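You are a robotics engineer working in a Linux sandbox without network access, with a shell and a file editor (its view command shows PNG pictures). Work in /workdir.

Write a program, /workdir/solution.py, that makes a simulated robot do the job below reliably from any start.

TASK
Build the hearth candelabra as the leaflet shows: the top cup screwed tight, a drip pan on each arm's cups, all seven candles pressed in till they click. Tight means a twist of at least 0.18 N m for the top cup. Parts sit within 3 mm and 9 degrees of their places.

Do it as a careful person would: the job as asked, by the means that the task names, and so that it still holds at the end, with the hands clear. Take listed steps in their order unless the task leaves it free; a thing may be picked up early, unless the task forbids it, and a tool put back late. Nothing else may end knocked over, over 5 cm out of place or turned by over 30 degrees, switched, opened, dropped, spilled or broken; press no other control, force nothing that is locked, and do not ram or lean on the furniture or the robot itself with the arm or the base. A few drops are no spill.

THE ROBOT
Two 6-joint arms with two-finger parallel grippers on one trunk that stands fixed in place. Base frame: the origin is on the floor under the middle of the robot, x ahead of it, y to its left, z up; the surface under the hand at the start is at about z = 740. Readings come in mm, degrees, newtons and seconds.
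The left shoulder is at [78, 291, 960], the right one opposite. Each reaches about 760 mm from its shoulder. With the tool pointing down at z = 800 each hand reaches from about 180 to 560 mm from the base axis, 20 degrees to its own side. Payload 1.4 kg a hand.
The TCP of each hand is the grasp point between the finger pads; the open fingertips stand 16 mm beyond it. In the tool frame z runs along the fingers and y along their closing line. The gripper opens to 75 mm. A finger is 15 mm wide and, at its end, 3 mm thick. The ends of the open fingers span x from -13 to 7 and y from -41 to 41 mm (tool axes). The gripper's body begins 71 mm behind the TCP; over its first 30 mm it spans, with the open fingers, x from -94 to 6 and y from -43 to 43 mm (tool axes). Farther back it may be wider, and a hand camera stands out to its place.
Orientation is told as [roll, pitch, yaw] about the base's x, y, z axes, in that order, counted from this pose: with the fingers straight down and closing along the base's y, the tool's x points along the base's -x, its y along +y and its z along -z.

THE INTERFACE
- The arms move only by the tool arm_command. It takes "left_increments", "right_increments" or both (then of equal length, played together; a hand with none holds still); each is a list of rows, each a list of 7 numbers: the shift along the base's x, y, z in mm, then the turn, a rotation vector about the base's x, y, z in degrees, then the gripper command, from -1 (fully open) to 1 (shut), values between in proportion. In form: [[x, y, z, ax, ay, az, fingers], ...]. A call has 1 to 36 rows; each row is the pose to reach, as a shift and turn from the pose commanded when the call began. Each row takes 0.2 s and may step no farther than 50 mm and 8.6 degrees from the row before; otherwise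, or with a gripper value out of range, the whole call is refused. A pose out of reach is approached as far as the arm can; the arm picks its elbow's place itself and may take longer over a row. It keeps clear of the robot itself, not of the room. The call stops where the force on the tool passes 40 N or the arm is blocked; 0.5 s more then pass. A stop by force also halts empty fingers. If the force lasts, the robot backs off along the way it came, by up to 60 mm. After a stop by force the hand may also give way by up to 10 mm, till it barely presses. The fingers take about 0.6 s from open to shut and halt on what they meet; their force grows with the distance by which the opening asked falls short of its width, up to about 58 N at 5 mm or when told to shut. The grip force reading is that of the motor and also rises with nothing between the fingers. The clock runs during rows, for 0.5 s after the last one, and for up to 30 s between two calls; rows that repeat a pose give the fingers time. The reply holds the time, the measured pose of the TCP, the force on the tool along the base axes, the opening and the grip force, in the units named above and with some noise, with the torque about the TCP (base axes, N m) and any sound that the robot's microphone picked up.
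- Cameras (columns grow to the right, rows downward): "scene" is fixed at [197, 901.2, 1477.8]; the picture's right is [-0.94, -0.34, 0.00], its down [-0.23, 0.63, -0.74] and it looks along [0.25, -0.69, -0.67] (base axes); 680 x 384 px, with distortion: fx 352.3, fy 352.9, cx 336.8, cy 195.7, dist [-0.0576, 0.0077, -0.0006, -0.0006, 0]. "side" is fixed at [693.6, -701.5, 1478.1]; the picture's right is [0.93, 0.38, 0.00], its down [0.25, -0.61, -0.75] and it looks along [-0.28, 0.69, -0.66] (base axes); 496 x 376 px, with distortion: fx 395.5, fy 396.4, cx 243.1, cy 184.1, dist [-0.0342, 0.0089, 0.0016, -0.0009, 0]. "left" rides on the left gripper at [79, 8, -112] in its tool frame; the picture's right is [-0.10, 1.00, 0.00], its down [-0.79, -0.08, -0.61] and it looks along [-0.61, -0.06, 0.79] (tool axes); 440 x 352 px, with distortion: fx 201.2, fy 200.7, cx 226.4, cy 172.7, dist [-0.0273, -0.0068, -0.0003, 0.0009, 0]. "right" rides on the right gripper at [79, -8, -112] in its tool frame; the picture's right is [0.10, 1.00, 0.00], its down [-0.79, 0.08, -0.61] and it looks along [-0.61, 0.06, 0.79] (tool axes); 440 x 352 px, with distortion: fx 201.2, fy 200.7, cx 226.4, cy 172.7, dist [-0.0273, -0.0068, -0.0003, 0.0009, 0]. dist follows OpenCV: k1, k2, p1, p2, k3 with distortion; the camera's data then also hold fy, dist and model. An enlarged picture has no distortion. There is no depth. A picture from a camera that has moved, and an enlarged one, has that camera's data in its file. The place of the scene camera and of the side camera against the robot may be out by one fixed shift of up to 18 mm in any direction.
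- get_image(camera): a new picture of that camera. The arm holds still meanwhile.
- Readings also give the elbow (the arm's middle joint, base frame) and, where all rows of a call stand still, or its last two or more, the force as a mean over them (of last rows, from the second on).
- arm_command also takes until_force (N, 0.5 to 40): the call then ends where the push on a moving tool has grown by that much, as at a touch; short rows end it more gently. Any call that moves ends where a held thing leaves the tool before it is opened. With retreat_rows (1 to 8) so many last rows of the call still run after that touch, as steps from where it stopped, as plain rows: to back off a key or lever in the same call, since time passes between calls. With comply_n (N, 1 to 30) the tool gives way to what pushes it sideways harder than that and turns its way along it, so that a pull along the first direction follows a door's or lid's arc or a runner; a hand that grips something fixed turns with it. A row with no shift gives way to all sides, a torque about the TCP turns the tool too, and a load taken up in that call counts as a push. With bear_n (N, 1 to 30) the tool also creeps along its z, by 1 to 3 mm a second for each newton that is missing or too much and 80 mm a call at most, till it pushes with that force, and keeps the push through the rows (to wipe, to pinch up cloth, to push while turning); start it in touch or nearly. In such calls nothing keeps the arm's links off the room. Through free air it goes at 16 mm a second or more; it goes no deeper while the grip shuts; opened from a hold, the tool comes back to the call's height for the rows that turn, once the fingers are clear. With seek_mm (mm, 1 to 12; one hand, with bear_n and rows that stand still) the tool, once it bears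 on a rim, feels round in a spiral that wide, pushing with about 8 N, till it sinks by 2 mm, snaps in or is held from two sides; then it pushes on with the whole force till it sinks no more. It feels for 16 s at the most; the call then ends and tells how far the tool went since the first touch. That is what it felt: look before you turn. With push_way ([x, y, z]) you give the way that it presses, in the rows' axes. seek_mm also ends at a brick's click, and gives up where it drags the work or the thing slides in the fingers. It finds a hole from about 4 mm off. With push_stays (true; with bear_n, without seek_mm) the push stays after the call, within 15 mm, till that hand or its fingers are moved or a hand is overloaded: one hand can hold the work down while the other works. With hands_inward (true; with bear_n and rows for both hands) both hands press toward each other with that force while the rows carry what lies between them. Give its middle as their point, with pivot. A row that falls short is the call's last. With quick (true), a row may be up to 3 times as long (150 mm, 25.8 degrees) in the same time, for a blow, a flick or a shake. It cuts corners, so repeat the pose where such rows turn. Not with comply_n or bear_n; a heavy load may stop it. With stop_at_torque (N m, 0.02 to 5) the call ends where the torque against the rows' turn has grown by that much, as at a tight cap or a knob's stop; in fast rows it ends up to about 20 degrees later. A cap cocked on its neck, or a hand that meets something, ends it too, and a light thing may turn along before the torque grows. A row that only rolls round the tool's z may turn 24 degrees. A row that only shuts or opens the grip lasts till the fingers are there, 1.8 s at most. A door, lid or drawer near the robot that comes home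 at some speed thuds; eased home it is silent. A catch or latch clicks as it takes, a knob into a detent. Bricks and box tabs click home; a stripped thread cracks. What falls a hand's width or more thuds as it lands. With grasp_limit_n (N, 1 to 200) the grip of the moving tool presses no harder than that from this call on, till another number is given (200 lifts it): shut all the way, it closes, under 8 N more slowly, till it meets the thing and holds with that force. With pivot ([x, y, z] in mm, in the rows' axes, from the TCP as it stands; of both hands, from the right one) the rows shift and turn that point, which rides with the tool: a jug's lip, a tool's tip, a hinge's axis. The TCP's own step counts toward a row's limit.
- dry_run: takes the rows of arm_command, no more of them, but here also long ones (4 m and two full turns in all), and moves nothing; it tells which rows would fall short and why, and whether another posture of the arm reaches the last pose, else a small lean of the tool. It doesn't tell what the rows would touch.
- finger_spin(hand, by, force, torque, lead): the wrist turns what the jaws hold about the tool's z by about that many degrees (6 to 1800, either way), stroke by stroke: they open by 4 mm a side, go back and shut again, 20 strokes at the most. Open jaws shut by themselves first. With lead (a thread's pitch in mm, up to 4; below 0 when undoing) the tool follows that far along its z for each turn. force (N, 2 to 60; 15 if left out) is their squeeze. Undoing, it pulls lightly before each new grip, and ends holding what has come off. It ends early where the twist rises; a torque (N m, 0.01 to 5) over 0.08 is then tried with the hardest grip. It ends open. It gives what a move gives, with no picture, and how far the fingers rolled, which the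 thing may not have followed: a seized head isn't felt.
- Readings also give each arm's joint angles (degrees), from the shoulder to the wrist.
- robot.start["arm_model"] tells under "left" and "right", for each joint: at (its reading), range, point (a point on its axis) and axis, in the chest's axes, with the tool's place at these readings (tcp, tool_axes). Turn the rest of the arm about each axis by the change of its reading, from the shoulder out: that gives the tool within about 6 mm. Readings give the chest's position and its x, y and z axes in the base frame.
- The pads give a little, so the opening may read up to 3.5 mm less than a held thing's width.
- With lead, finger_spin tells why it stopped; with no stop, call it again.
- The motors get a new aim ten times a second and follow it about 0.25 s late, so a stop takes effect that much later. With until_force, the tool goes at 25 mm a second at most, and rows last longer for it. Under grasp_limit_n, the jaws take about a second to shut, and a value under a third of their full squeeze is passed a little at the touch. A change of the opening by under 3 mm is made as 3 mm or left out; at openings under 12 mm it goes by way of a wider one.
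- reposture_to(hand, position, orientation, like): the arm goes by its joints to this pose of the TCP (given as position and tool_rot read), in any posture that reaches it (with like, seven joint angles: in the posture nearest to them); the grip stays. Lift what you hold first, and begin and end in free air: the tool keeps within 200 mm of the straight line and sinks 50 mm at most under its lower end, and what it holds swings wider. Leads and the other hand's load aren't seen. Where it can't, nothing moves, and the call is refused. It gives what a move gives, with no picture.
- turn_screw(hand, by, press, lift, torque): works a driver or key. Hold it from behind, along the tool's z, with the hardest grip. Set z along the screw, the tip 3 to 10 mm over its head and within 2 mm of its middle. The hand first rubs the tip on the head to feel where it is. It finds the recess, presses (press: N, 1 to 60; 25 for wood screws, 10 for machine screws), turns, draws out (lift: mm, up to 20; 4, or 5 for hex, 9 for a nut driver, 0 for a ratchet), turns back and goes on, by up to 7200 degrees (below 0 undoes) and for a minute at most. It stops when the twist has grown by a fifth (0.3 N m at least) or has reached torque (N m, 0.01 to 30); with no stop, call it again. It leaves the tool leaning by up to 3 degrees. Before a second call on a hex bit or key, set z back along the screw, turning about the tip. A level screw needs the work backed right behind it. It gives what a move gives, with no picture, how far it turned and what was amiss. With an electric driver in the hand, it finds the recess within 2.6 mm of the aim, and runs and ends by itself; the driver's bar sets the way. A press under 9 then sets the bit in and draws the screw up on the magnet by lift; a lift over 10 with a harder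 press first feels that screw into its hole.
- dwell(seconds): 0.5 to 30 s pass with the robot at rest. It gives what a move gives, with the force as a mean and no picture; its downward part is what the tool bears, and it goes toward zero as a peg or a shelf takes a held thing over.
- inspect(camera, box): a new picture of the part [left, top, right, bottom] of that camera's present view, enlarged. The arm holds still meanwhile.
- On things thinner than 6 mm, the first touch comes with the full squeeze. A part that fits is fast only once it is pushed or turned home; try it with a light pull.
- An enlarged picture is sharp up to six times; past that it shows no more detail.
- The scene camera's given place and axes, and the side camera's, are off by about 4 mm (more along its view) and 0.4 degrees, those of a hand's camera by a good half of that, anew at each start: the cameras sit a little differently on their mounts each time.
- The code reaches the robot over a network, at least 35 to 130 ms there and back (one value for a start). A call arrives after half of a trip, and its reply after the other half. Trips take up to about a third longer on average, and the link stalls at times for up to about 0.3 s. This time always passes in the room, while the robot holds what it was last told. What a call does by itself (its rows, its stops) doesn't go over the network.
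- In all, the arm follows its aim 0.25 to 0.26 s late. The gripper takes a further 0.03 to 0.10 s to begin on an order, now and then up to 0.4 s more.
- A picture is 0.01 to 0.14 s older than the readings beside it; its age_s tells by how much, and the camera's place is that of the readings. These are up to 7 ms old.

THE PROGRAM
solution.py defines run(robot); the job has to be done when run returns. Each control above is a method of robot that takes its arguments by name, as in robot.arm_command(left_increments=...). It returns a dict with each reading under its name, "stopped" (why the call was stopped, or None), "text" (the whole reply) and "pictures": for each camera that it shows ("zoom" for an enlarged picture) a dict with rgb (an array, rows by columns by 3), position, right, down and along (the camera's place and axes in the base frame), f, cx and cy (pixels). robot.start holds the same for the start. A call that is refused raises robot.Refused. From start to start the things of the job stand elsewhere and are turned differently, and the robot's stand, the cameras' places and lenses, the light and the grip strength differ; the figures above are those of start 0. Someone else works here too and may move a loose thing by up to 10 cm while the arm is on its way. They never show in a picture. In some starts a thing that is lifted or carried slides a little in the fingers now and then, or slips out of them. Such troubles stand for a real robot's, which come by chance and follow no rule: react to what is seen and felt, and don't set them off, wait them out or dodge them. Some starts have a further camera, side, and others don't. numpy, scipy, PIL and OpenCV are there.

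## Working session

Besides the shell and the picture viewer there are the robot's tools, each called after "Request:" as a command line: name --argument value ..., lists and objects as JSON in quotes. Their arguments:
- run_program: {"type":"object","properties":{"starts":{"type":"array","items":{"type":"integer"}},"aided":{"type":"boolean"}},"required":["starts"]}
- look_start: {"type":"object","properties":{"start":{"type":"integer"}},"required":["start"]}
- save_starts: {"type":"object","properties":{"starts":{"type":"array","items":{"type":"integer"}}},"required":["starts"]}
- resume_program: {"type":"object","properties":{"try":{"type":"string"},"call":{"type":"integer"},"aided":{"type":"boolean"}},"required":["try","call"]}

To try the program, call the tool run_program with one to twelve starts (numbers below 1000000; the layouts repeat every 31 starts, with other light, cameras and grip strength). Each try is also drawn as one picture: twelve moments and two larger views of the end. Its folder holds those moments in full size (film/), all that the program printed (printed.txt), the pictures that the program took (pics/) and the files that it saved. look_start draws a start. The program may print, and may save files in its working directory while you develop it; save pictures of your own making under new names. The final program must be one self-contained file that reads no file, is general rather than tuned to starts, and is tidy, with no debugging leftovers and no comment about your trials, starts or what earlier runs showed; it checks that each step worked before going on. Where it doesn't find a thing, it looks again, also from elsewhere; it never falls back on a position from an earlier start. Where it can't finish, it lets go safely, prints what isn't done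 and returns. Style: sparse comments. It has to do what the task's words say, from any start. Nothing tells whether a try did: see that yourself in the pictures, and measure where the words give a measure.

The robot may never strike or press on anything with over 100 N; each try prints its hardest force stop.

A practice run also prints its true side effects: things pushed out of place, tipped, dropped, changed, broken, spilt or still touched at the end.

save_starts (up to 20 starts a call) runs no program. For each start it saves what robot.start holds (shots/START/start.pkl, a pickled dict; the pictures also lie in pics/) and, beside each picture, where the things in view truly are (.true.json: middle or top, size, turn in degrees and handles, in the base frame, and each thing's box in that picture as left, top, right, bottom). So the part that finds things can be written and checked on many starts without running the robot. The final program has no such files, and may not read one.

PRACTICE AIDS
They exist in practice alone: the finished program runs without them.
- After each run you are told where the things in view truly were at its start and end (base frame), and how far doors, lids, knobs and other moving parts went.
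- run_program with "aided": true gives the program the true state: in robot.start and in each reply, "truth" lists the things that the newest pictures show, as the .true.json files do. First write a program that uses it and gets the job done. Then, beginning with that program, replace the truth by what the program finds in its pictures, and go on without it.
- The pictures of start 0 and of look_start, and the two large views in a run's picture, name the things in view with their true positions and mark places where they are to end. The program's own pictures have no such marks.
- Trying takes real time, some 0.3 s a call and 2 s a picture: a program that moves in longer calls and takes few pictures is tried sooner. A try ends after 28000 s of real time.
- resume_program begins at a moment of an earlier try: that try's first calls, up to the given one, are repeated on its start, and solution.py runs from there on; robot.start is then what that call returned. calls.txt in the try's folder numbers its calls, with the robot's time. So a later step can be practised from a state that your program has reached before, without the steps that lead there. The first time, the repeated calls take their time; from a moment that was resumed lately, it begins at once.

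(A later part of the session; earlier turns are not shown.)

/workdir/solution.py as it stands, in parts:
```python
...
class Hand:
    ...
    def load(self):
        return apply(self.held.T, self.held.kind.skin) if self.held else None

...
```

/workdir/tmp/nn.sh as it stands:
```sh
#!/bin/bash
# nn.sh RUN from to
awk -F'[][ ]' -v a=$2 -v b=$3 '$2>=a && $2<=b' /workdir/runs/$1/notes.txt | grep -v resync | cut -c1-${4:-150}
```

Request:
run_program --starts '[362,363,364,365,366,367,368,369,370,371,372,373]' --aided true

```text
start 362: the program ran to its end; ended at 1744 s after 865 calls; force stops 0; side effects: none; picture: runs/042_start362/film.png
truly, at the start (base frame, mm): candelabra foot middle [403.0, -140.0, 827.0], turned -91.0 degrees; brass sleeve middle [285.0, 126.0, 754.0], turned -27.0 degrees; long iron arm middle [484.0, 270.0, 760.0], turned 176.0 degrees; brass sleeve middle [269.0, 33.0, 754.0], turned 12.0 degrees; medium iron arm middle [499.0, 32.0, 760.0], turned 150.0 degrees; brass sleeve middle [493.0, 204.0, 754.0], turned -170.0 degrees; short iron arm middle [399.0, 422.0, 760.0], turned -135.0 degrees; drip pan middle [305.0, -333.0, 745.0], turned -75.0 degrees; drip pan middle [258.0, -95.0, 745.0], turned 127.0 degrees; drip pan middle [223.0, -408.0, 745.0], turned 13.0 degrees; drip pan middle [401.0, -408.0, 745.0], turned -83.0 degrees; drip pan middle [490.0, -528.0, 745.0], turned 96.0 degrees; drip pan middle [530.0, -184.0, 745.0], turned -19.0 degrees; top cup middle [327.0, -9.0, 756.0], turned -63.0 degrees; dinner candle middle [474.0, -269.0, 794.0], turned -87.0 degrees; dinner candle middle [476.0, -321.0, 794.0], turned -87.0 degrees
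truly, at the end (base frame, mm): candelabra foot middle [320.0, -18.0, 827.0], turned -28.0 degrees; brass sleeve middle [320.0, -17.0, 832.0], turned -55.0 degrees; long iron arm middle [320.0, -18.0, 824.0], turned 92.0 degrees; brass sleeve middle [321.0, -18.0, 790.0], turned -88.0 degrees; medium iron arm middle [320.0, -18.0, 866.0], turned 151.0 degrees; brass sleeve middle [320.0, -18.0, 874.0], turned 53.0 degrees; short iron arm middle [320.0, -18.0, 908.0], turned 32.0 degrees; drip pan middle [413.0, -68.0, 867.0], turned -82.0 degrees; drip pan middle [325.0, -153.0, 825.0], turned 108.0 degrees; drip pan middle [256.0, -58.0, 909.0], turned -145.0 degrees; drip pan middle [383.0, 21.0, 909.0], turned 68.0 degrees; drip pan middle [316.0, 118.0, 825.0], turned -176.0 degrees; drip pan middle [229.0, 32.0, 867.0], turned 9.0 degrees; top cup middle [320.0, -18.0, 922.0], turned -170.0 degrees; dinner candle middle [413.0, -68.0, 912.0], turned -52.0 degrees; dinner candle middle [320.0, -18.0, 969.0], turned -28.0 degrees
The candelabra is built.
calls 865 real 2088 cpu 99

start 363: the program ran to its end; ended at 1922 s after 939 calls; force stops 0; side effects: none; picture: runs/042_start363/film.png
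truly, at the start (base frame, mm): candelabra foot middle [345.0, 197.0, 827.0], turned -90.0 degrees; brass sleeve middle [520.0, 137.0, 754.0], turned -156.0 degrees; long iron arm middle [446.0, 477.0, 760.0], turned 5.0 degrees; brass sleeve middle [483.0, 25.0, 754.0], turned -163.0 degrees; medium iron arm middle [448.0, 407.0, 760.0], turned 0.0 degrees; brass sleeve middle [338.0, 622.0, 754.0], turned -80.0 degrees; short iron arm middle [546.0, 604.0, 760.0], turned 11.0 degrees; drip pan middle [372.0, 45.0, 745.0], turned 16.0 degrees; drip pan middle [427.0, -298.0, 745.0], turned 40.0 degrees; drip pan middle [385.0, -63.0, 745.0], turned -119.0 degrees; drip pan middle [327.0, -147.0, 745.0], turned -18.0 degrees; drip pan middle [628.0, 56.0, 745.0], turned -165.0 degrees; drip pan middle [336.0, -333.0, 745.0], turned -31.0 degrees; top cup middle [633.0, 354.0, 756.0], turned -41.0 degrees; dinner candle middle [509.0, -36.0, 794.0], turned -93.0 degrees; dinner candle middle [506.0, -88.0, 794.0], turned -93.0 degrees
truly, at the end (base frame, mm): candelabra foot middle [320.0, 41.0, 827.0], turned -121.0 degrees; brass sleeve middle [320.0, 41.0, 832.0], turned 1.0 degrees; long iron arm middle [320.0, 41.0, 824.0], turned -121.0 degrees; brass sleeve middle [320.0, 41.0, 874.0], turned 86.0 degrees; medium iron arm middle [320.0, 41.0, 866.0], turned -61.0 degrees; brass sleeve middle [321.0, 41.0, 790.0], turned 41.0 degrees; short iron arm middle [320.0, 41.0, 908.0], turned -1.0 degrees; drip pan middle [389.0, 157.0, 825.0], turned 62.0 degrees; drip pan middle [250.0, -74.0, 825.0], turned 52.0 degrees; drip pan middle [270.0, 134.0, 867.0], turned -99.0 degrees; drip pan middle [245.0, 44.0, 909.0], turned 40.0 degrees; drip pan middle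 [395.0, 39.0, 909.0], turned -176.0 degrees; drip pan middle [371.0, -50.0, 867.0], turned -68.0 degrees; top cup middle [320.0, 41.0, 922.0], turned 122.0 degrees; dinner candle middle [390.0, 157.0, 870.0], turned -61.0 degrees; dinner candle middle [370.0, -51.0, 912.0], turned -75.0 degrees
The candelabra is built.
calls 939 real 2266 cpu 100

start 364: the program ran to its end; ended at 1808 s after 859 calls; force stops 0; side effects: none; picture: runs/042_start364/film.png
truly, at the start (base frame, mm): candelabra foot middle [463.0, 99.0, 827.0], turned -91.0 degrees; brass sleeve middle [271.0, 114.0, 754.0], turned 169.0 degrees; long iron arm middle [460.0, 430.0, 760.0], turned 0.0 degrees; brass sleeve middle [628.0, 178.0, 754.0], turned 87.0 degrees; medium iron arm middle [557.0, 364.0, 760.0], turned 179.0 degrees; brass sleeve middle [545.0, 266.0, 754.0], turned -104.0 degrees; short iron arm middle [401.0, 574.0, 760.0], turned -6.0 degrees; drip pan middle [306.0, -207.0, 745.0], turned 124.0 degrees; drip pan middle [470.0, -18.0, 745.0], turned -87.0 degrees; drip pan middle [366.0, -309.0, 745.0], turned 52.0 degrees; drip pan middle [363.0, -33.0, 745.0], turned -72.0 degrees; drip pan middle [467.0, -202.0, 745.0], turned -122.0 degrees; drip pan middle [561.0, -368.0, 745.0], turned -79.0 degrees; top cup middle [364.0, 313.0, 756.0], turned -110.0 degrees; dinner candle middle [564.0, -97.0, 794.0], turned -97.0 degrees; dinner candle middle [558.0, -149.0, 794.0], turned -97.0 degrees
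truly, at the end (base frame, mm): candelabra foot middle [333.0, 45.0, 827.0], turned -120.0 degrees; brass sleeve middle [334.0, 46.0, 790.0], turned 27.0 degrees; long iron arm middle [333.0, 45.0, 824.0], turned 60.0 degrees; brass sleeve middle [333.0, 45.0, 874.0], turned 65.0 degrees; medium iron arm middle [333.0, 45.0, 866.0], turned 120.0 degrees; brass sleeve middle [334.0, 45.0, 832.0], turned 38.0 degrees; short iron arm middle [334.0, 45.0, 908.0], turned 0.0 degrees; drip pan middle [265.0, -72.0, 825.0], turned 108.0 degrees; drip pan middle [401.0, 162.0, 825.0], turned -152.0 degrees; drip pan middle [281.0, 137.0, 867.0], turned 111.0 degrees; drip pan middle [385.0, -46.0, 867.0], turned -136.0 degrees; drip pan middle [408.0, 45.0, 909.0], turned -71.0 degrees; drip pan middle [259.0, 45.0, 909.0], turned 39.0 degrees; top cup middle [333.0, 45.0, 922.0], turned -22.0 degrees; dinner candle middle [259.0, 46.0, 954.0], turned -60.0 degrees; dinner candle middle [386.0, -46.0, 912.0], turned -71.0 degrees
The candelabra is built.
calls 859 real 2130 cpu 94

start 365: the program ran to its end; ended at 1926 s after 934 calls; force stops 0; side effects: none; picture: runs/042_start365/film.png
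truly, at the start (base frame, mm): candelabra foot middle [534.0, 208.0, 827.0], turned -77.0 degrees; brass sleeve middle [310.0, 197.0, 754.0], turned -84.0 degrees; long iron arm middle [413.0, 468.0, 760.0], turned 0.0 degrees; brass sleeve middle [337.0, 307.0, 754.0], turned -18.0 degrees; medium iron arm middle [373.0, 361.0, 760.0], turned 1.0 degrees; brass sleeve middle [555.0, 45.0, 754.0], turned -163.0 degrees; short iron arm middle [479.0, 634.0, 760.0], turned -131.0 degrees; drip pan middle [475.0, 46.0, 745.0], turned 56.0 degrees; drip pan middle [362.0, -210.0, 745.0], turned 129.0 degrees; drip pan middle [308.0, -338.0, 745.0], turned -114.0 degrees; drip pan middle [609.0, -43.0, 745.0], turned 173.0 degrees; drip pan middle [378.0, 73.0, 745.0], turned 3.0 degrees; drip pan middle [401.0, -299.0, 745.0], turned -3.0 degrees; top cup middle [395.0, 141.0, 756.0], turned 1.0 degrees; dinner candle middle [481.0, -63.0, 794.0], turned -91.0 degrees; dinner candle middle [479.0, -115.0, 794.0], turned -91.0 degrees
truly, at the end (base frame, mm): candelabra foot middle [306.0, 26.0, 827.0], turned -120.0 degrees; brass sleeve middle [305.0, 26.0, 790.0], turned 0.0 degrees; long iron arm middle [306.0, 26.0, 824.0], turned -120.0 degrees; brass sleeve middle [306.0, 26.0, 874.0], turned -66.0 degrees; medium iron arm middle [306.0, 26.0, 866.0], turned -60.0 degrees; brass sleeve middle [306.0, 26.0, 832.0], turned 160.0 degrees; short iron arm middle [306.0, 26.0, 908.0], turned 180.0 degrees; drip pan middle [230.0, 27.0, 909.0], turned 114.0 degrees; drip pan middle [359.0, -64.0, 867.0], turned 45.0 degrees; drip pan middle [238.0, -92.0, 825.0], turned -90.0 degrees; drip pan middle [381.0, 25.0, 909.0], turned 142.0 degrees; drip pan middle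 [374.0, 142.0, 825.0], turned 51.0 degrees; drip pan middle [253.0, 117.0, 867.0], turned 166.0 degrees; top cup middle [306.0, 26.0, 922.0], turned -154.0 degrees; dinner candle middle [358.0, -65.0, 912.0], turned -131.0 degrees; dinner candle middle [231.0, 26.0, 954.0], turned -25.0 degrees
The candelabra is built.
calls 934 real 2291 cpu 115

start 366: the program ran to its end; ended at 2040 s after 1021 calls; force stops 0; side effects: none; picture: runs/042_start366/film.png
truly, at the start (base frame, mm): candelabra foot middle [485.0, 88.0, 827.0], turned 160.0 degrees; brass sleeve middle [357.0, 17.0, 754.0], turned -102.0 degrees; long iron arm middle [426.0, 388.0, 760.0], turned 8.0 degrees; brass sleeve middle [650.0, 77.0, 754.0], turned -42.0 degrees; medium iron arm middle [545.0, 286.0, 760.0], turned 178.0 degrees; brass sleeve middle [666.0, -16.0, 754.0], turned -106.0 degrees; short iron arm middle [374.0, 506.0, 760.0], turned 179.0 degrees; drip pan middle [288.0, 168.0, 745.0], turned 105.0 degrees; drip pan middle [384.0, -76.0, 745.0], turned -151.0 degrees; drip pan middle [298.0, -60.0, 745.0], turned 163.0 degrees; drip pan middle [302.0, -415.0, 745.0], turned 96.0 degrees; drip pan middle [431.0, -297.0, 745.0], turned -130.0 degrees; drip pan middle [390.0, -171.0, 745.0], turned 52.0 degrees; top cup middle [593.0, -107.0, 756.0], turned 88.0 degrees; dinner candle middle [524.0, -196.0, 794.0], turned -68.0 degrees; dinner candle middle [543.0, -244.0, 794.0], turned -68.0 degrees
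truly, at the end (base frame, mm): candelabra foot middle [335.0, 25.0, 827.0], turned 135.0 degrees; brass sleeve middle [335.0, 25.0, 790.0], turned -14.0 degrees; long iron arm middle [335.0, 26.0, 824.0], turned 75.0 degrees; brass sleeve middle [335.0, 25.0, 832.0], turned -61.0 degrees; medium iron arm middle [335.0, 25.0, 866.0], turned 135.0 degrees; brass sleeve middle [335.0, 26.0, 874.0], turned -58.0 degrees; short iron arm middle [335.0, 25.0, 908.0], turned -166.0 degrees; drip pan middle [371.0, 156.0, 825.0], turned 59.0 degrees; drip pan middle [261.0, 100.0, 867.0], turned -53.0 degrees; drip pan middle [262.0, 7.0, 909.0], turned 127.0 degrees; drip pan middle [409.0, -49.0, 867.0], turned 150.0 degrees; drip pan middle [408.0, 43.0, 909.0], turned -81.0 degrees; drip pan middle [300.0, -104.0, 825.0], turned 51.0 degrees; top cup middle [335.0, 25.0, 922.0], turned 11.0 degrees; dinner candle middle [262.0, 100.0, 912.0], turned 14.0 degrees; dinner candle middle [299.0, -105.0, 870.0], turned 39.0 degrees
The candelabra is built.
calls 1021 real 2417 cpu 110

start 367: the program ran to its end; ended at 2039 s after 941 calls; force stops 0; side effects: none; picture: runs/042_start367/film.png
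truly, at the start (base frame, mm): candelabra foot middle [638.0, 125.0, 827.0], turned -53.0 degrees; brass sleeve middle [409.0, 33.0, 754.0], turned 64.0 degrees; long iron arm middle [480.0, 433.0, 760.0], turned 0.0 degrees; brass sleeve middle [512.0, 291.0, 754.0], turned -164.0 degrees; medium iron arm middle [505.0, 346.0, 760.0], turned 1.0 degrees; brass sleeve middle [338.0, 216.0, 754.0], turned 89.0 degrees; short iron arm middle [486.0, 568.0, 760.0], turned -12.0 degrees; drip pan middle [622.0, -47.0, 745.0], turned 92.0 degrees; drip pan middle [480.0, -397.0, 745.0], turned -93.0 degrees; drip pan middle [407.0, -206.0, 745.0], turned -10.0 degrees; drip pan middle [456.0, 177.0, 745.0], turned -3.0 degrees; drip pan middle [355.0, 145.0, 745.0], turned -150.0 degrees; drip pan middle [576.0, -341.0, 745.0], turned -39.0 degrees; top cup middle [717.0, 327.0, 756.0], turned -156.0 degrees; dinner candle middle [485.0, -36.0, 794.0], turned -88.0 degrees; dinner candle middle [487.0, -88.0, 794.0], turned -88.0 degrees
truly, at the end (base frame, mm): candelabra foot middle [385.0, 160.0, 827.0], turned -61.0 degrees; brass sleeve middle [386.0, 160.0, 790.0], turned 47.0 degrees; long iron arm middle [385.0, 160.0, 824.0], turned 0.0 degrees; brass sleeve middle [385.0, 160.0, 832.0], turned -8.0 degrees; medium iron arm middle [385.0, 160.0, 866.0], turned 59.0 degrees; brass sleeve middle [385.0, 161.0, 874.0], turned 77.0 degrees; short iron arm middle [385.0, 160.0, 908.0], turned -61.0 degrees; drip pan middle [521.0, 159.0, 825.0], turned 178.0 degrees; drip pan middle [349.0, 227.0, 909.0], turned 13.0 degrees; drip pan middle [439.0, 250.0, 867.0], turned 60.0 degrees; drip pan middle [250.0, 162.0, 825.0], turned -33.0 degrees; drip pan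 middle [330.0, 70.0, 867.0], turned 40.0 degrees; drip pan middle [422.0, 95.0, 909.0], turned 22.0 degrees; top cup middle [385.0, 160.0, 922.0], turned -12.0 degrees; dinner candle middle [520.0, 159.0, 870.0], turned -70.0 degrees; dinner candle middle [440.0, 250.0, 912.0], turned -50.0 degrees
The candelabra is built.
calls 941 real 2380 cpu 100

start 368: the program ran to its end; ended at 1884 s after 964 calls; force stops 0; side effects: none; picture: runs/042_start368/film.png
truly, at the start (base frame, mm): candelabra foot middle [497.0, 97.0, 827.0], turned 84.0 degrees; brass sleeve middle [338.0, 131.0, 754.0], turned 86.0 degrees; long iron arm middle [471.0, 381.0, 760.0], turned 8.0 degrees; brass sleeve middle [618.0, -94.0, 754.0], turned -43.0 degrees; medium iron arm middle [564.0, 233.0, 760.0], turned -7.0 degrees; brass sleeve middle [640.0, 29.0, 754.0], turned -100.0 degrees; short iron arm middle [383.0, 532.0, 760.0], turned 134.0 degrees; drip pan middle [343.0, 18.0, 745.0], turned -36.0 degrees; drip pan middle [408.0, -459.0, 745.0], turned 136.0 degrees; drip pan middle [564.0, -443.0, 745.0], turned 7.0 degrees; drip pan middle [460.0, -289.0, 745.0], turned -104.0 degrees; drip pan middle [345.0, -177.0, 745.0], turned 16.0 degrees; drip pan middle [492.0, -59.0, 745.0], turned 161.0 degrees; top cup middle [678.0, 134.0, 756.0], turned -91.0 degrees; dinner candle middle [541.0, -161.0, 794.0], turned -94.0 degrees; dinner candle middle [538.0, -213.0, 794.0], turned -94.0 degrees
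truly, at the end (base frame, mm): candelabra foot middle [333.0, 43.0, 827.0], turned 75.0 degrees; brass sleeve middle [333.0, 43.0, 790.0], turned 125.0 degrees; long iron arm middle [333.0, 43.0, 824.0], turned 74.0 degrees; brass sleeve middle [333.0, 43.0, 832.0], turned 20.0 degrees; medium iron arm middle [333.0, 42.0, 866.0], turned -45.0 degrees; brass sleeve middle [333.0, 42.0, 874.0], turned -119.0 degrees; short iron arm middle [333.0, 43.0, 908.0], turned -166.0 degrees; drip pan middle [259.0, 118.0, 867.0], turned 83.0 degrees; drip pan middle [368.0, 173.0, 825.0], turned -113.0 degrees; drip pan middle [261.0, 25.0, 909.0], turned 68.0 degrees; drip pan middle [406.0, 62.0, 909.0], turned -54.0 degrees; drip pan middle [297.0, -88.0, 825.0], turned 18.0 degrees; drip pan middle [407.0, -32.0, 867.0], turned 150.0 degrees; top cup middle [333.0, 43.0, 922.0], turned 17.0 degrees; dinner candle middle [260.0, 24.0, 954.0], turned -46.0 degrees; dinner candle middle [407.0, -32.0, 912.0], turned -69.0 degrees
The candelabra is built.
calls 964 real 2317 cpu 105

start 369: the program ran to its end; ended at 2180 s after 1056 calls; force stops 0; side effects: none; picture: runs/042_start369/film.png
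truly, at the start (base frame, mm): candelabra foot middle [474.0, 250.0, 827.0], turned 101.0 degrees; brass sleeve middle [282.0, 337.0, 754.0], turned -7.0 degrees; long iron arm middle [589.0, 482.0, 760.0], turned 1.0 degrees; brass sleeve middle [270.0, 182.0, 754.0], turned 169.0 degrees; medium iron arm middle [466.0, 676.0, 760.0], turned -1.0 degrees; brass sleeve middle [351.0, 327.0, 754.0], turned 178.0 degrees; short iron arm middle [329.0, 559.0, 760.0], turned -7.0 degrees; drip pan middle [543.0, -201.0, 745.0], turned -24.0 degrees; drip pan middle [421.0, -153.0, 745.0], turned 9.0 degrees; drip pan middle [400.0, -356.0, 745.0], turned -10.0 degrees; drip pan middle [342.0, 188.0, 745.0], turned -109.0 degrees; drip pan middle [277.0, 94.0, 745.0], turned 153.0 degrees; drip pan middle [341.0, -19.0, 745.0], turned -52.0 degrees; top cup middle [424.0, 113.0, 756.0], turned 0.0 degrees; dinner candle middle [500.0, 62.0, 794.0], turned -94.0 degrees; dinner candle middle [496.0, 10.0, 794.0], turned -94.0 degrees
truly, at the end (base frame, mm): candelabra foot middle [321.0, 159.0, 827.0], turned 59.0 degrees; brass sleeve middle [321.0, 159.0, 832.0], turned -140.0 degrees; long iron arm middle [321.0, 159.0, 824.0], turned 59.0 degrees; brass sleeve middle [321.0, 159.0, 874.0], turned 167.0 degrees; medium iron arm middle [321.0, 159.0, 866.0], turned -62.0 degrees; brass sleeve middle [321.0, 159.0, 790.0], turned 55.0 degrees; short iron arm middle [321.0, 159.0, 908.0], turned -2.0 degrees; drip pan middle [371.0, 65.0, 867.0], turned 21.0 degrees; drip pan middle [272.0, 251.0, 867.0], turned 29.0 degrees; drip pan middle [396.0, 156.0, 909.0], turned 74.0 degrees; drip pan middle [392.0, 274.0, 825.0], turned -85.0 degrees; drip pan middle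 [246.0, 160.0, 909.0], turned 151.0 degrees; drip pan middle [251.0, 43.0, 825.0], turned -65.0 degrees; top cup middle [321.0, 159.0, 922.0], turned -95.0 degrees; dinner candle middle [391.0, 274.0, 870.0], turned -85.0 degrees; dinner candle middle [271.0, 251.0, 912.0], turned -134.0 degrees
The candelabra is built.
calls 1056 real 2538 cpu 117

start 370: the program ran to its end; ended at 2038 s after 1049 calls; force stops 0; side effects: none; picture: runs/042_start370/film.png
truly, at the start (base frame, mm): candelabra foot middle [459.0, -1.0, 827.0], turned 92.0 degrees; brass sleeve middle [601.0, 125.0, 754.0], turned -87.0 degrees; long iron arm middle [397.0, 323.0, 760.0], turned 176.0 degrees; brass sleeve middle [588.0, 247.0, 754.0], turned 50.0 degrees; medium iron arm middle [399.0, 209.0, 760.0], turned -3.0 degrees; brass sleeve middle [335.0, -41.0, 754.0], turned 78.0 degrees; short iron arm middle [354.0, 461.0, 760.0], turned -104.0 degrees; drip pan middle [334.0, -285.0, 745.0], turned 31.0 degrees; drip pan middle [322.0, -455.0, 745.0], turned 50.0 degrees; drip pan middle [555.0, -452.0, 745.0], turned -132.0 degrees; drip pan middle [323.0, -121.0, 745.0], turned -24.0 degrees; drip pan middle [428.0, -128.0, 745.0], turned 26.0 degrees; drip pan middle [686.0, -247.0, 745.0], turned -115.0 degrees; top cup middle [343.0, 19.0, 756.0], turned 63.0 degrees; dinner candle middle [474.0, -210.0, 794.0], turned -90.0 degrees; dinner candle middle [474.0, -262.0, 794.0], turned -90.0 degrees
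truly, at the end (base frame, mm): candelabra foot middle [347.0, 37.0, 827.0], turned 74.0 degrees; brass sleeve middle [347.0, 37.0, 874.0], turned -109.0 degrees; long iron arm middle [347.0, 37.0, 824.0], turned 134.0 degrees; brass sleeve middle [347.0, 36.0, 832.0], turned 162.0 degrees; medium iron arm middle [347.0, 37.0, 866.0], turned 14.0 degrees; brass sleeve middle [346.0, 37.0, 790.0], turned -15.0 degrees; short iron arm middle [347.0, 37.0, 908.0], turned 73.0 degrees; drip pan middle [253.0, 135.0, 825.0], turned -171.0 degrees; drip pan middle [244.0, 12.0, 867.0], turned -130.0 degrees; drip pan middle [450.0, 62.0, 867.0], turned -72.0 degrees; drip pan middle [441.0, -61.0, 825.0], turned -94.0 degrees; drip pan middle [368.0, 109.0, 909.0], turned 5.0 degrees; drip pan middle [326.0, -35.0, 909.0], turned -105.0 degrees; top cup middle [347.0, 37.0, 922.0], turned 28.0 degrees; dinner candle middle [368.0, 109.0, 954.0], turned -58.0 degrees; dinner candle middle [253.0, 134.0, 870.0], turned -38.0 degrees
The candelabra is built.
calls 1049 real 2446 cpu 123

start 371: the program ran to its end; ended at 2093 s after 1076 calls; force stops 0; side effects: none; picture: runs/042_start371/film.png
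truly, at the start (base frame, mm): candelabra foot middle [558.0, -88.0, 827.0], turned 20.0 degrees; brass sleeve middle [419.0, 70.0, 754.0], turned 165.0 degrees; long iron arm middle [485.0, 283.0, 760.0], turned 3.0 degrees; brass sleeve middle [373.0, 28.0, 754.0], turned -169.0 degrees; medium iron arm middle [406.0, 216.0, 760.0], turned -1.0 degrees; brass sleeve middle [579.0, 89.0, 754.0], turned -130.0 degrees; short iron arm middle [468.0, 454.0, 760.0], turned 27.0 degrees; drip pan middle [319.0, -245.0, 745.0], turned 144.0 degrees; drip pan middle [346.0, -160.0, 745.0], turned -165.0 degrees; drip pan middle [431.0, -228.0, 745.0], turned -62.0 degrees; drip pan middle [355.0, -65.0, 745.0], turned -72.0 degrees; drip pan middle [416.0, -326.0, 745.0], turned -73.0 degrees; drip pan middle [525.0, -555.0, 745.0], turned -54.0 degrees; top cup middle [330.0, 79.0, 756.0], turned -8.0 degrees; dinner candle middle [535.0, -289.0, 794.0], turned -89.0 degrees; dinner candle middle [536.0, -341.0, 794.0], turned -89.0 degrees
truly, at the end (base frame, mm): candelabra foot middle [321.0, 23.0, 827.0], turned 105.0 degrees; brass sleeve middle [321.0, 23.0, 832.0], turned 31.0 degrees; long iron arm middle [321.0, 23.0, 824.0], turned -136.0 degrees; brass sleeve middle [320.0, 23.0, 790.0], turned -111.0 degrees; medium iron arm middle [321.0, 23.0, 866.0], turned -75.0 degrees; brass sleeve middle [321.0, 23.0, 874.0], turned -158.0 degrees; short iron arm middle [321.0, 23.0, 908.0], turned -15.0 degrees; drip pan middle [348.0, -79.0, 867.0], turned 102.0 degrees; drip pan middle [417.0, 116.0, 825.0], turned -111.0 degrees; drip pan middle [248.0, 42.0, 909.0], turned -74.0 degrees; drip pan middle [222.0, -70.0, 825.0], turned -110.0 degrees; drip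 pan middle [293.0, 123.0, 867.0], turned -15.0 degrees; drip pan middle [392.0, 3.0, 909.0], turned 4.0 degrees; top cup middle [321.0, 23.0, 922.0], turned 142.0 degrees; dinner candle middle [223.0, -70.0, 870.0], turned -113.0 degrees; dinner candle middle [293.0, 124.0, 912.0], turned -26.0 degrees
The candelabra is built.
calls 1076 real 2424 cpu 146

start 372: the program ran to its end; ended at 1816 s after 903 calls; force stops 0; side effects: none; picture: runs/042_start372/film.png
truly, at the start (base frame, mm): candelabra foot middle [483.0, 116.0, 827.0], turned 91.0 degrees; brass sleeve middle [242.0, 247.0, 754.0], turned 20.0 degrees; long iron arm middle [515.0, 433.0, 760.0], turned 0.0 degrees; brass sleeve middle [450.0, 263.0, 754.0], turned 71.0 degrees; medium iron arm middle [473.0, 339.0, 760.0], turned 1.0 degrees; brass sleeve middle [359.0, 53.0, 754.0], turned 158.0 degrees; short iron arm middle [344.0, 578.0, 760.0], turned 23.0 degrees; drip pan middle [281.0, 10.0, 745.0], turned 154.0 degrees; drip pan middle [430.0, -53.0, 745.0], turned 163.0 degrees; drip pan middle [343.0, -252.0, 745.0], turned 151.0 degrees; drip pan middle [391.0, 239.0, 745.0], turned 92.0 degrees; drip pan middle [356.0, -400.0, 745.0], turned 13.0 degrees; drip pan middle [542.0, -8.0, 745.0], turned -50.0 degrees; top cup middle [325.0, 203.0, 756.0], turned -78.0 degrees; dinner candle middle [490.0, -135.0, 794.0], turned -94.0 degrees; dinner candle middle [486.0, -187.0, 794.0], turned -94.0 degrees
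truly, at the end (base frame, mm): candelabra foot middle [320.0, 25.0, 827.0], turned 60.0 degrees; brass sleeve middle [320.0, 25.0, 790.0], turned -113.0 degrees; long iron arm middle [320.0, 25.0, 824.0], turned -120.0 degrees; brass sleeve middle [319.0, 25.0, 832.0], turned 92.0 degrees; medium iron arm middle [320.0, 25.0, 866.0], turned -60.0 degrees; brass sleeve middle [320.0, 25.0, 874.0], turned 171.0 degrees; short iron arm middle [320.0, 25.0, 908.0], turned -1.0 degrees; drip pan middle [245.0, 28.0, 909.0], turned -112.0 degrees; drip pan middle [372.0, -66.0, 867.0], turned 117.0 degrees; drip pan middle [253.0, -93.0, 825.0], turned 150.0 degrees; drip pan middle [386.0, 143.0, 825.0], turned 117.0 degrees; drip pan middle [267.0, 115.0, 867.0], turned 180.0 degrees; drip pan middle [395.0, 23.0, 909.0], turned -41.0 degrees; top cup middle [320.0, 25.0, 922.0], turned 97.0 degrees; dinner candle middle [254.0, -93.0, 870.0], turned -107.0 degrees; dinner candle middle [320.0, 25.0, 969.0], turned -48.0 degrees
The candelabra is built.
calls 903 real 2186 cpu 98

start 373: the program ran to its end; ended at 2328 s after 1104 calls; force stops 0; side effects: none; picture: runs/042_start373/film.png
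truly, at the start (base frame, mm): candelabra foot middle [432.0, 305.0, 827.0], turned -7.0 degrees; brass sleeve middle [406.0, 161.0, 754.0], turned 71.0 degrees; long iron arm middle [330.0, 613.0, 760.0], turned -6.0 degrees; brass sleeve middle [544.0, 35.0, 754.0], turned -126.0 degrees; medium iron arm middle [302.0, 436.0, 760.0], turned -6.0 degrees; brass sleeve middle [268.0, -36.0, 754.0], turned -155.0 degrees; short iron arm middle [439.0, 524.0, 760.0], turned 3.0 degrees; drip pan middle [337.0, 171.0, 745.0], turned -68.0 degrees; drip pan middle [376.0, -218.0, 745.0], turned -178.0 degrees; drip pan middle [415.0, -320.0, 745.0], turned 171.0 degrees; drip pan middle [253.0, -177.0, 745.0], turned -66.0 degrees; drip pan middle [259.0, 74.0, 745.0], turned -104.0 degrees; drip pan middle [230.0, -272.0, 745.0], turned 79.0 degrees; top cup middle [260.0, 258.0, 756.0], turned 19.0 degrees; dinner candle middle [473.0, -51.0, 794.0], turned -91.0 degrees; dinner candle middle [472.0, -103.0, 794.0], turned -91.0 degrees
truly, at the end (base frame, mm): candelabra foot middle [401.0, 161.0, 827.0], turned -60.0 degrees; brass sleeve middle [402.0, 161.0, 790.0], turned -7.0 degrees; long iron arm middle [401.0, 161.0, 824.0], turned -1.0 degrees; brass sleeve middle [401.0, 161.0, 874.0], turned -91.0 degrees; medium iron arm middle [401.0, 161.0, 866.0], turned 59.0 degrees; brass sleeve middle [402.0, 161.0, 832.0], turned 143.0 degrees; short iron arm middle [401.0, 161.0, 908.0], turned -61.0 degrees; drip pan middle [266.0, 163.0, 825.0], turned -65.0 degrees; drip pan middle [348.0, 70.0, 867.0], turned -104.0 degrees; drip pan middle [365.0, 226.0, 909.0], turned -111.0 degrees; drip pan middle [536.0, 160.0, 825.0], turned -20.0 degrees; drip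 pan middle [456.0, 251.0, 867.0], turned -22.0 degrees; drip pan middle [438.0, 96.0, 909.0], turned 132.0 degrees; top cup middle [401.0, 161.0, 922.0], turned 20.0 degrees; dinner candle middle [536.0, 160.0, 870.0], turned -70.0 degrees; dinner candle middle [455.0, 251.0, 912.0], turned -49.0 degrees
The candelabra is built.
calls 1104 real 2732 cpu 142
```

```bash
cd /workdir && cp tmp/final_041.py solution.py; grep -E "TROUBLE|BUG|REFIT" runs/042_*/notes.txt | sed 's/runs.042_start//; s/.notes.txt//' | cut -c1-110; python3 - <<'E'
import pickle,glob,re
for d in sorted(glob.glob('/workdir/runs/042_*')):
    calls=pickle.load(open(d+'/log.pkl','rb'))[0]
    heard=[str(c[3].get('heard')) for c in calls if c[3].get('heard')]
    import collections, numpy as np
    F=max(np.linalg.norm(c[3][s+'_contact_force']) for c in calls for s in('left','right') if s+'_contact_force' in c[3])
    tw=[l for l in open(d+'/notes.txt') if ' twist ' in l][-1].split()[-3:]
    print(d[-3:],dict(collections.Counter(heard)),'maxF %.0f'%F,'last twist',tw)
E
```

```text
364:[294 625s] TROUBLE the short arm slipped out of the fingers 
365:[123 208s] TROUBLE the foot isn't where it was 
365:[283 567s] TROUBLE the top cup isn't where it was 
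366:[237 474s] TROUBLE the sleeve slipped out of the fingers 
366:[373 766s] TROUBLE something is in the hand's way 
366:[650 1319s] TROUBLE the drip pan slipped out of the fingers 
366:[662 1331s] TROUBLE the drip pan isn't where it was 
367:[126 229s] TROUBLE the sleeve has moved 
368:[542 1080s] TROUBLE a pose is out of reach 
369:[102 155s] TROUBLE the drip pan isn't where it was 
369:[723 1515s] TROUBLE a pose is out of reach 
370:[800 1597s] TROUBLE the candle on the long arm isn't seen in the fingers 
370:[819 1621s] TROUBLE the candle isn't where it was put 
371:[161 224s] TROUBLE the top cup isn't in the fingers 
371:[173 248s] TROUBLE the top cup has moved 
371:[272 468s] TROUBLE the foot has moved 
371:[431 822s] TROUBLE the medium arm isn't where it was 
373:[97 126s] TROUBLE the drip pan has moved 
373:[137 205s] TROUBLE the sleeve has moved 
373:[428 854s] TROUBLE there is no free way 
373:[430 859s] TROUBLE there is no free way 
362 {'snap': 7} maxF 17 last twist ['13.50', '0.51', '-8.61']
363 {'snap': 7} maxF 18 last twist ['15.00', '0.51', '-10.21']
364 {'snap': 7} maxF 16 last twist ['13.50', '0.53', '-8.49']
365 {'snap': 7} maxF 17 last twist ['18.00', '0.50', '-13.62']
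366 {'snap': 7} maxF 18 last twist ['34.50', '0.52', '-30.15']
367 {'snap': 7} maxF 16 last twist ['21.00', '0.52', '-16.71']
368 {'snap': 7} maxF 17 last twist ['39.00', '0.50', '-35.00']
369 {'snap': 7} maxF 17 last twist ['16.50', '0.52', '-11.66']
370 {'snap': 7} maxF 17 last twist ['21.00', '0.51', '-16.70']
371 {'snap': 7} maxF 17 last twist ['24.00', '0.51', '-19.50']
372 {'snap': 7} maxF 18 last twist ['13.50', '0.56', '-8.89']
373 {'snap': 7} maxF 16 last twist ['19.50', '0.49', '-15.01']
```

```bash
cd /workdir && tmp/nn.sh 042_start370 785 860 125 | grep -vE "seed|match" | cut -c1-125 | head -70; echo ----; tmp/nn.sh 042_start373 415 440 125; echo ----; tmp/nn.sh 042_start366 362 378 125
```

```text
[785 1587s]     travel r [436. -62. 932.] err [ 0.2 -0.2 -4.3 -0.4  0.2  0.1] F [2. 1. 0.]
[786 1587s]   fit candle sup 0.41 n 201 d [ 1.8  1.   2.6 -0.2  1.4 -0. ] sd [1.2 0.8 1.  0.7 1.  1.5]
[787 1587s]   fit candle sup 0.45 n 126 d [ 4.9  4.2 -0.   0.7 -4.9  0. ] sd [10.   5.7  7.1  5.7  9.2  4.3]
[788 1587s]   fit candle sup 0.40 n 201 d [ 1.9  1.   2.6 -0.4  1.7 -0. ] sd [1.2 0.8 1.  0.7 1.  1.5]
[789 1587s]   fit candle sup 0.56 n 89 d [ 19.2  12.    3.1 -14.4  23.7  -0. ] sd [21.2 10.3  1.8 12.3 25.2  1.8]
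[790 1590s]     slide r [436. -63. 936.] err [ 0.2 -0.4 -1.  -0.   0.1 -0.1] F [ 0. -2. -2.]
[791 1590s]   fit candle sup 0.38 n 155 d [-1.8 -1.   5.2  2.9 -5.6  0.2] sd [1.6 1.1 2.  1.4 2.4 1.4]
[792 1590s]   fit candle sup 0.48 n 135 d [-13.7  -8.2  -9.2   2.1  -5.8   0.6] sd [9.4 5.5 8.3 5.8 9.5 4.2]
[793 1590s]   fit candle sup 0.41 n 155 d [-0.5 -0.5  4.6  3.  -5.5  0.1] sd [1.6 1.1 2.  1.4 2.4 1.4]
[794 1590s]   fit candle sup 0.40 n 85 d [ 48.7  24.2 -27.7 -33.7  65.2  -2.2] sd [18.5  9.1 11.6 12.3 25.3  1.7]
[796 1597s]     travel r [412. -86. 918.] err [-1.3  0.5 -0.2 -0.1  0.1 -0.2] F [-1. -0. -0.]
[797 1597s]   fit candle sup 0.43 n 147 d [-1.9 -1.3  3.9  2.6 -4.5 -0. ] sd [2.1 1.8 1.4 1.9 2.3 1.5]
[798 1597s]   fit candle sup 0.37 n 137 d [  8.2   6.7  -7.7 -16.6  19.6   0.1] sd [9.1 7.4 7.1 7.1 8.6 4.3]
[799 1597s]   fit candle sup 0.33 n 150 d [ 0.3  0.1 -3.8 -2.1  1.4  0. ] sd [2.1 1.8 1.4 1.9 2.3 1.5]
[800 1597s]   fit candle sup 0.43 n 108 d [ 11.4   9.6  -9.4 -13.   15.1   0.1] sd [18.7 14.5  2.  17.2 22.2  2.2]
[800 1597s] TROUBLE the candle on the long arm isn't seen in the fingers 
[801 1600s]     slide r [410. -86. 958.] err [ 0.7  0.6  2.1  0.2 -0.3  0. ] F [ 1.  0. -0.]
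[802 1600s]   fit candle sup 0.37 n 158 d [ 3.9  2.8 -7.1 -4.4  4.8  0. ] sd [2.3 2.  1.5 2.1 2.4 1.6]
[803 1600s]   fit candle sup 0.41 n 133 d [  4.7   3.5 -11.8  -0.5   0.8   0. ] sd [9.2 7.5 7.2 7.2 8.6 4.3]
[804 1600s]   fit candle sup 0.38 n 158 d [ 3.9  2.8 -7.1 -4.4  4.9  0. ] sd [2.3 2.  1.5 2.1 2.4 1.6]
[805 1600s]   fit candle sup 0.41 n 106 d [ 13.9  11.8  -1.9 -14.3  17.3   0.1] sd [18.7 14.5  2.1 17.3 22.3  2.3]
[807 1607s]     travel r [ 332. -168.  831.] err [-2.2 -0.1 -0.9  0.1  0.7 -0. ] F [ 0. -0. -0.]
[808 1607s]   fit candle sup 0.31 n 148 d [ 3.6  2.8  0.  -1.7  2.5  0. ] sd [2.4 2.2 1.7 2.3 2.5 1.7]
[809 1607s]   fit candle sup 0.36 n 136 d [ 9.6  8.6 -3.  -8.4 10.6  0.1] sd [9.  7.8 7.2 7.5 8.4 4.4]
[810 1607s]   fit candle sup 0.29 n 151 d [-0.2 -0.3  1.   2.9 -2.7 -0. ] sd [2.4 2.2 1.7 2.3 2.5 1.7]
[811 1607s]   fit candle sup 0.38 n 107 d [ 26.2  22.8   0.5 -27.7  33.3   0.3] sd [18.1 15.3  2.2 18.1 21.6  2.4]
[812 1609s]     slide r [ 332. -168.  813.] err [-3.1 -0.8 -2.1 -0.1  0.5 -0.2] F [-1. -1. -0.]
[813 1613s]     settle r [ 332. -168.  813.] err [-1.2  0.2 -1.  -0.1  0.2  0. ] F [ 0. -0. -1.]
[814 1616s]     slide r [ 332. -168.  800.] err [-2.2 -0.8 -0.3 -0.2  0.3 -0. ] F [-0. -0. -1.]
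[816 1618s]     fingers r 36.00 w 35.50
[817 1621s]     slide r [ 330. -169.  860.] err [ 2.8  1.5  4.6  0.4 -1.1  0.2] F [ 0. -1. -0.]
[818 1621s]   fit candle sup 0.11 n 139 d [-21.5 -19.5  -9.3  -0.5   1.2   0. ] sd [11.4 11.3  3.8  0.4  0.6  5. ]
[819 1621s]   fit candle sup 0.29 n 141 d [-37.6 -32.6 -12.5  13.2 -18.3   0. ] sd [17.9 17.8  5.5  8.   8.  11.2]
[819 1621s] TROUBLE the candle isn't where it was put 
[821 1625s]     travel r [ 333. -167.  910.] err [ 1.7  0.6  2.9  0.2 -0.6 -0.1] F [ 0. -0. -1.]
[822 1626s]     fingers r 75 w 74.60
[824 1626s]   fit foot sup 0.80 n 221 d [-0.5  0.   1.5  0.3 -0.3  0.1] sd [7.3 6.1 6.1 0.5 0.8 1.7]
[826 1633s]     travel r [ 379. -416. 1050.] err [ 0.8 -0.4  1.9 -0.2 -0.6  0.4] F [-1.  0. -1.]
[828 1633s]   fit rack sup 0.88 n 261 d [-1.6  0.6 -1.2 -0.   0.2  0.1] sd [6.6 6.6 2.7 0.4 0.5 2.4]
[829 1633s]   fit candle sup 0.06 n 144 d [ 0.6  1.5  0.7 -1.2  0.9 -0. ] sd [1.3 1.2 1.3 1.2 1.2 2. ]
[830 1633s]   fit candle sup 0.05 n 123 d [-1.2 -0.4 -0.2  0.  -1.1 -0. ] sd [1.4 1.2 1.4 1.2 1.2 2. ]
[831 1633s]   fit candle sup 0.03 n 143 d [ 0.   0.1 -0.  -0.   0.  -0. ] sd [1.3 1.2 1.3 1.2 1.2 2. ]
[833 1638s]     travel r [ 400. -300.  980.] err [-0.8  0.2  1.3  0.3 -0.1  0.2] F [-2. -0. -1.]
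[835 1638s]   fit candle sup 0.11 n 165 d [ 8.7  0.8  3.1 -0.5  2.  -0. ] sd [2.7 2.5 2.  1.2 1.3 2.1]
[836 1638s]   fit candle sup 0.11 n 145 d [-9.2  1.6 -3.9  0.3 -1.3  0. ] sd [2.7 2.7 2.1 1.2 1.3 2.1]
[837 1638s]   fit candle sup 0.12 n 130 d [-7.7  5.2 -5.2 -0.5 -1.7  0. ] sd [2.7 2.7 2.3 1.2 1.3 2.1]
[839 1642s]     travel r [ 320. -150.  980.] err [ 0.4 -0.4 -2.3 -0.   0.3  0.1] F [ 2. -1. -1.]
[841 1642s]   fit foot sup 0.86 n 205 d [-2.2  0.9  0.1 -0.3  0.5  0.1] sd [3.1 2.5 2.4 0.4 0.4 1.6]
[842 1642s]   found candle True [ 317.91 -177.19  750.  ]
[842 1642s] FIT candle on the long arm [ 475.46 -313.79  793.99] right -0.39 0.11
[844 1648s]     travel r [ 475. -314.  866.] err [ 2.8  0.7  4.2 -0.  -0.8 -0.1] F [0. 0. 1.]
[845 1648s]   fit candle sup 0.84 n 177 d [-0.3 -0.1 -0.2  0.  -0.1  0. ] sd [3.6 3.4 1.9 0.7 0.6 2.5]
[846 1650s]     slide r [ 475. -314.  858.] err [ 0.2  0.7  3.2 -0.  -0.2 -0.1] F [ 0. -0.  0.]
[848 1657s]     settle r [ 475. -314.  858.] err [ 0.4  0.1 -0.4 -0.  -0.   0. ] F [-0.  0. -1.]
[849 1661s]     slide r [ 475. -314.  818.] err [ 2.7 -0.3  4.8  0.1 -0.5 -0. ] F [-1. -1.  0.]
[850 1665s]     settle r [ 475. -314.  818.] err [ 0.2  0.2  0.7 -0.   0.1  0. ] F [ 1. -0. -1.]
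[851 1666s]     fingers r 0 w 18.60
[852 1669s]     slide r [ 475. -313.  859.] err [ 0.6 -0.1 -2.1  0.   0.2 -0.1] F [-2.  0. -1.]
[853 1669s]   fit candle sup 0.82 n 164 d [-0.1  0.1 -0.3 -0.   0.1  0. ] sd [3.2 1.4 2.  1.5 3.  1.5]
[855 1676s]     travel r [440. -60. 930.] err [ 1.2 -0.   5.7  0.5 -0.4 -0.2] F [4. 1. 1.]
[856 1676s]   fit candle sup 0.79 n 178 d [ 0.1  0.1 -0.2 -0.1  0.1  0. ] sd [1.  0.9 1.  0.8 0.9 1.6]
[857 1676s]   fit long arm sup 0.72 n 375 d [ 1.4  0.6 -0.  -0.3 -0.2  0.6] sd [4.2 3.9 2.  0.5 0.5 2.1]
[858 1676s]   fit drip pan sup 0.85 n 708 d [ 0.6 -0.2  0.2  0.3 -0.   0. ] sd [0.5 0.5 0.8 0.4 0.4 2. ]
[858 1676s]   aim [ 0.41 -0.15 13.49  0.59 -0.22 -0.79] [0.45 0.42 0.78 0.36 0.38 1.62]
[859 1680s]     settle r [440. -59. 923.] err [-0.2 -1.5 -0.3  0.  -0.1 -0.1] F [-2. -1. -2.]
[860 1680s]   fit candle sup 0.80 n 180 d [ 0.1 -0.  -0.1 -0.1  0.1  0. ] sd [1.  0.8 0.9 0.8 0.9 1.7]
----
[416 817s]     travel l [250. 520. 990.] err [ 0.3  1.1  1.1  0.1 -0.2 -0.5] F [0. 0. 0.]
[419 833s]     travel r [237.  58. 801.] err [ 1.4  3.2  2.2  0.3 -0.4 -0.1] F [ 0.  1. -0.]
[420 833s]   fit top cup sup 0.69 n 591 d [-7.5  3.6 -4.4  0.6  0.5 -0.1] sd [3.8 3.9 1.9 0.5 0.5 1.6]
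[421 835s]     slide r [233.  61. 793.] err [-0.7 -3.7 -3.2 -0.5  0.2 -0.1] F [-2. -1.  0.]
[423 843s]     settle r [233.  61. 793.] err [-1.7  0.6 -2.9  0.1 -0.2  0.1] F [ 1. -0. -1.]
[424 846s]     slide r [233.  61. 761.] err [-1.5 -0.3  1.6 -0.1  0.1 -0. ] F [ 1.  1. -0.]
[425 850s]     settle r [233.  61. 761.] err [-1.  -1.2 -0.7 -0.2  0.3 -0.1] F [0. 0. 0.]
[426 851s]     fingers r 0 w 29.30
[427 854s]     slide r [232.  60. 800.] err [ 2.1  2.4 -1.1 -0.   0.   0. ] F [ 1.  2. -2.]
[428 854s]   fit top cup sup 0.75 n 799 d [-0.4  0.4 -2.3  0.1  0.   0.1] sd [1.5 1.7 2.3 2.5 2.2 1.5]
[428 854s] TROUBLE there is no free way 
[429 859s]     slide r [234.  62. 839.] err [ 1.5  3.  -1.6  0.1 -0.1  0.3] F [ 2.  2. -1.]
[430 859s]   fit top cup sup 0.71 n 908 d [ 0.1 -0.   0.   0.   0.  -0.2] sd [0.6 0.6 0.8 1.3 1.4 0.6]
[430 859s] TROUBLE there is no free way 
[431 864s]     slide r [236.  65. 877.] err [ 0.4  1.2 -0.8  0.1 -0.1  0. ] F [ 0.  0. -1.]
[432 864s]   fit top cup sup 0.71 n 908 d [ 0.1 -0.   0.   0.  -0.  -0.1] sd [0.5 0.6 0.8 1.2 1.3 0.5]
[435 874s]     travel r [265. -19. 789.] err [ 3.   2.5  4.3  1.  -0.8  0.1] F [ 0.  0. -1.]
[436 874s]   fit top cup sup 0.82 n 910 d [-0.1  0.  -0.   0.1  0.2  0. ] sd [0.8 0.3 0.8 0.6 1.  1.5]
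[437 876s]     slide r [265. -19. 773.] err [-0.5 -1.3  3.2  0.3 -0.2  0.3] F [-1. -2. -2.]
[439 884s]     settle r [265. -19. 773.] err [-0.1  0.4 -1.7  0.1 -0.1 -0.1] F [ 1.  1. -1.]
[440 886s]     slide r [265. -19. 759.] err [ 3.3  3.5  4.6  0.6 -0.7 -0. ] F [-0.  1. -1.]
----
[362 733s]     fingers l 28.00 w 27.50
[363 736s]     slide l [357.  30. 952.] err [ 0.7  0.9 -4.7  0.3  0.4  0.1] F [-1. -1. -0.]
[364 736s]   fit short arm sup 0.78 n 430 d [ 0.1  0.8  0.3  0.3  0.2 -0.1] sd [1.6 1.4 1.2 1.2 1.2 2.2]
[364 736s]   seated short arm [ 0.15 -0.02  0.07] 1.00
[364 736s] SNAP 364 
[364 736s] MOVE top cup [ 590.37 -111.72  755.63] to [ 400.   -400.    744.19] right -10.93 8.25
[366 746s]     travel l [250. 520. 990.] err [ 0.8  0.1  0.3  0.1 -0.3  0.4] F [ 0. -1.  0.]
[369 756s]     travel r [ 587. -115.  803.] err [0.7 0.1 3.3 0.4 0.3 0.2] F [1. 1. 0.]
[370 756s]   fit top cup sup 0.70 n 619 d [ 9.2 -1.1  2.1 -0.4  0.   0.1] sd [3.1 3.4 2.1 0.4 0.6 1.6]
[371 758s]     slide r [ 593. -115.  795.] err [-0.8 -1.2  8.2  0.2 -0.2  0. ] F [ 0. -0.  0.]
[373 766s]     settle r [ 593. -115.  795.] err [ -8.   -4.3 -18.1  -1.2   2.   -0.2] F [-0. -0. -1.]
[373 766s] TROUBLE something is in the hand's way 
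[374 768s]     fingers r 61.00 w 60.50
[375 770s]     slide r [ 585. -119.  817.] err [ -6.3  -4.3 -14.2  -1.1   1.8   0. ] F [ 1.  1. -1.]
[377 770s]   fit top cup sup 0.70 n 576 d [ 5.1 -1.7  1.8  0.1 -0.  -0.5] sd [4.6 5.1 4.3 0.5 0.7 1.1]
[378 770s]   fit drip pan sup 0.66 n 586 d [ 7.1 -2.8  0.8 -0.1  0.1  0. ] sd [ 5.1  5.   1.9  0.3  0.6 17.1]
```

```bash
cd /workdir && tmp/nn.sh 042_start370 766 785 125 | cut -c1-125; cd tmp && cat fits.py | head -30; python3 fits.py 042_start370 774 783 786 787 791 797 808 2>&1 | tail -3
```

```text
[766 1546s]   push 12 [0.5, 1.0, 11.5] [-1.74 -1.4  -0.51 -0.49  0.23 -0.02]
[767 1547s] SOUND ['heard: snap']
[767 1547s]   push 14 [-0.5, 0.6, 12.9] [-1.15 -2.1  -1.7  -0.58  0.28 -0.02]
[770 1551s]     fingers r 36.00 w 35.80
[771 1553s]     slide r [252. 134. 942.] err [ 0.3  1.6  4.4  0.8 -0.5 -0. ] F [-1. -2. -0.]
[772 1553s]   fit candle sup 0.79 n 200 d [-1.1 -0.2  0.4 -0.2 -0.1 -0. ] sd [1.9 2.  1.6 1.3 1.2 2. ]
[772 1553s] SNAP 772 
[772 1553s] FIT candle on the long arm [ 526.86 -260.8   793.97] right -0.39 0.11
[774 1560s]     travel r [ 527. -261.  866.] err [-0.3  0.3  4.1 -0.1 -0.3  0. ] F [-4. -1. -1.]
[775 1560s]   fit candle sup 0.84 n 184 d [ 0.2 -1.   0.3  0.  -0.1  0. ] sd [3.  3.1 1.5 0.6 0.6 2.9]
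[776 1562s]     slide r [ 527. -262.  858.] err [-0.8  1.3  4.2  0.2 -0.4  0.1] F [-2.  1. -1.]
[777 1566s]     settle r [ 527. -262.  858.] err [ 1.2  0.5  2.2  0.2 -0.5  0. ] F [ 0. -0.  0.]
[778 1570s]     slide r [ 527. -262.  818.] err [-0.1 -0.3  4.4  0.2 -0.5  0. ] F [-2. -1. -0.]
[780 1578s]     settle r [ 527. -262.  818.] err [-1.4 -1.  -4.  -0.1  0.4 -0.2] F [2. 1. 1.]
[781 1579s]     fingers r 0 w 18.60
[782 1582s]     slide r [ 525. -262.  854.] err [ 0.1  0.3 -4.3 -0.   0.3 -0. ] F [ 0.  0. -2.]
[783 1582s]   fit candle sup 0.62 n 188 d [ 0.4  0.4 -7.4 -1.3  7.9 -0. ] sd [3.2 1.4 2.  1.5 3.  1.5]
[785 1587s]     travel r [436. -62. 932.] err [ 0.2 -0.2 -4.3 -0.4  0.2  0.1] F [2. 1. 0.]
"""fits.py RUN n1 n2 ... | name : draws logged fits"""
from dev import *
load('src/a_geom.py','src/b_shapes.py','src/c_vision.py','src/d_parts.py')
KINDS={k.name:k for k in [v for v in list(globals().values()) if isinstance(v,Kind)]+ARMS}
def rundir(a): return sorted(glob.glob(f'/workdir/runs/{a}*'))[0] if not os.path.isdir(a) else a
def getfits(run):
    calls,fits=pickle.load(open(run+'/log.pkl','rb')); first=calls[0][0]
    return calls,fits
def picof(run,f):
    pic=Picture(readpic(picmap(run)[f['n']])); pic.T=f['cam']; return pic
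@functools.lru_cache(None)
def picmap(run):
    calls,_=getfits(run); ns=[c[0] for c in calls if c[1] in('inspect','get_image')]
    fs=sorted((f for f in glob.glob(run+'/pics/*.png') if not os.path.basename(f).startswith('000')),key=lambda f:int(os.path.basename(f).split('_')[0]))
    return dict(zip(ns[::-1],fs[::-1]))
def solids_of(n): return KINDS[n].solids if n in KINDS else gripper_solids(75 if n=='gripper' else n[1])
def blockers_of(f): return [(solids_of(n),w) for n,w in f['blockers']]
if __name__=='__main__':
    run=rundir(sys.argv[1]); calls,fits=getfits(run)
    sel=[f for f in fits if str(f['n']) in sys.argv[2:] or f['name'] in sys.argv[2:] or (sys.argv[2]=='bad' and f['support']<.5)][:12]
    k=1.5 if len(sel)<=4 else 1.2 if len(sel)<=6 else 1
    sheet([draw(picof(run,f),[(solids_of(f['name']),f['T'])],k,blockers_of(f)) for f in sel],2 if len(sel)<=4 else 3 if len(sel)<=9 else 4,labels=['%d %s %.2f'%(f['n'],f['name'],f['support']) for f in sel])
```

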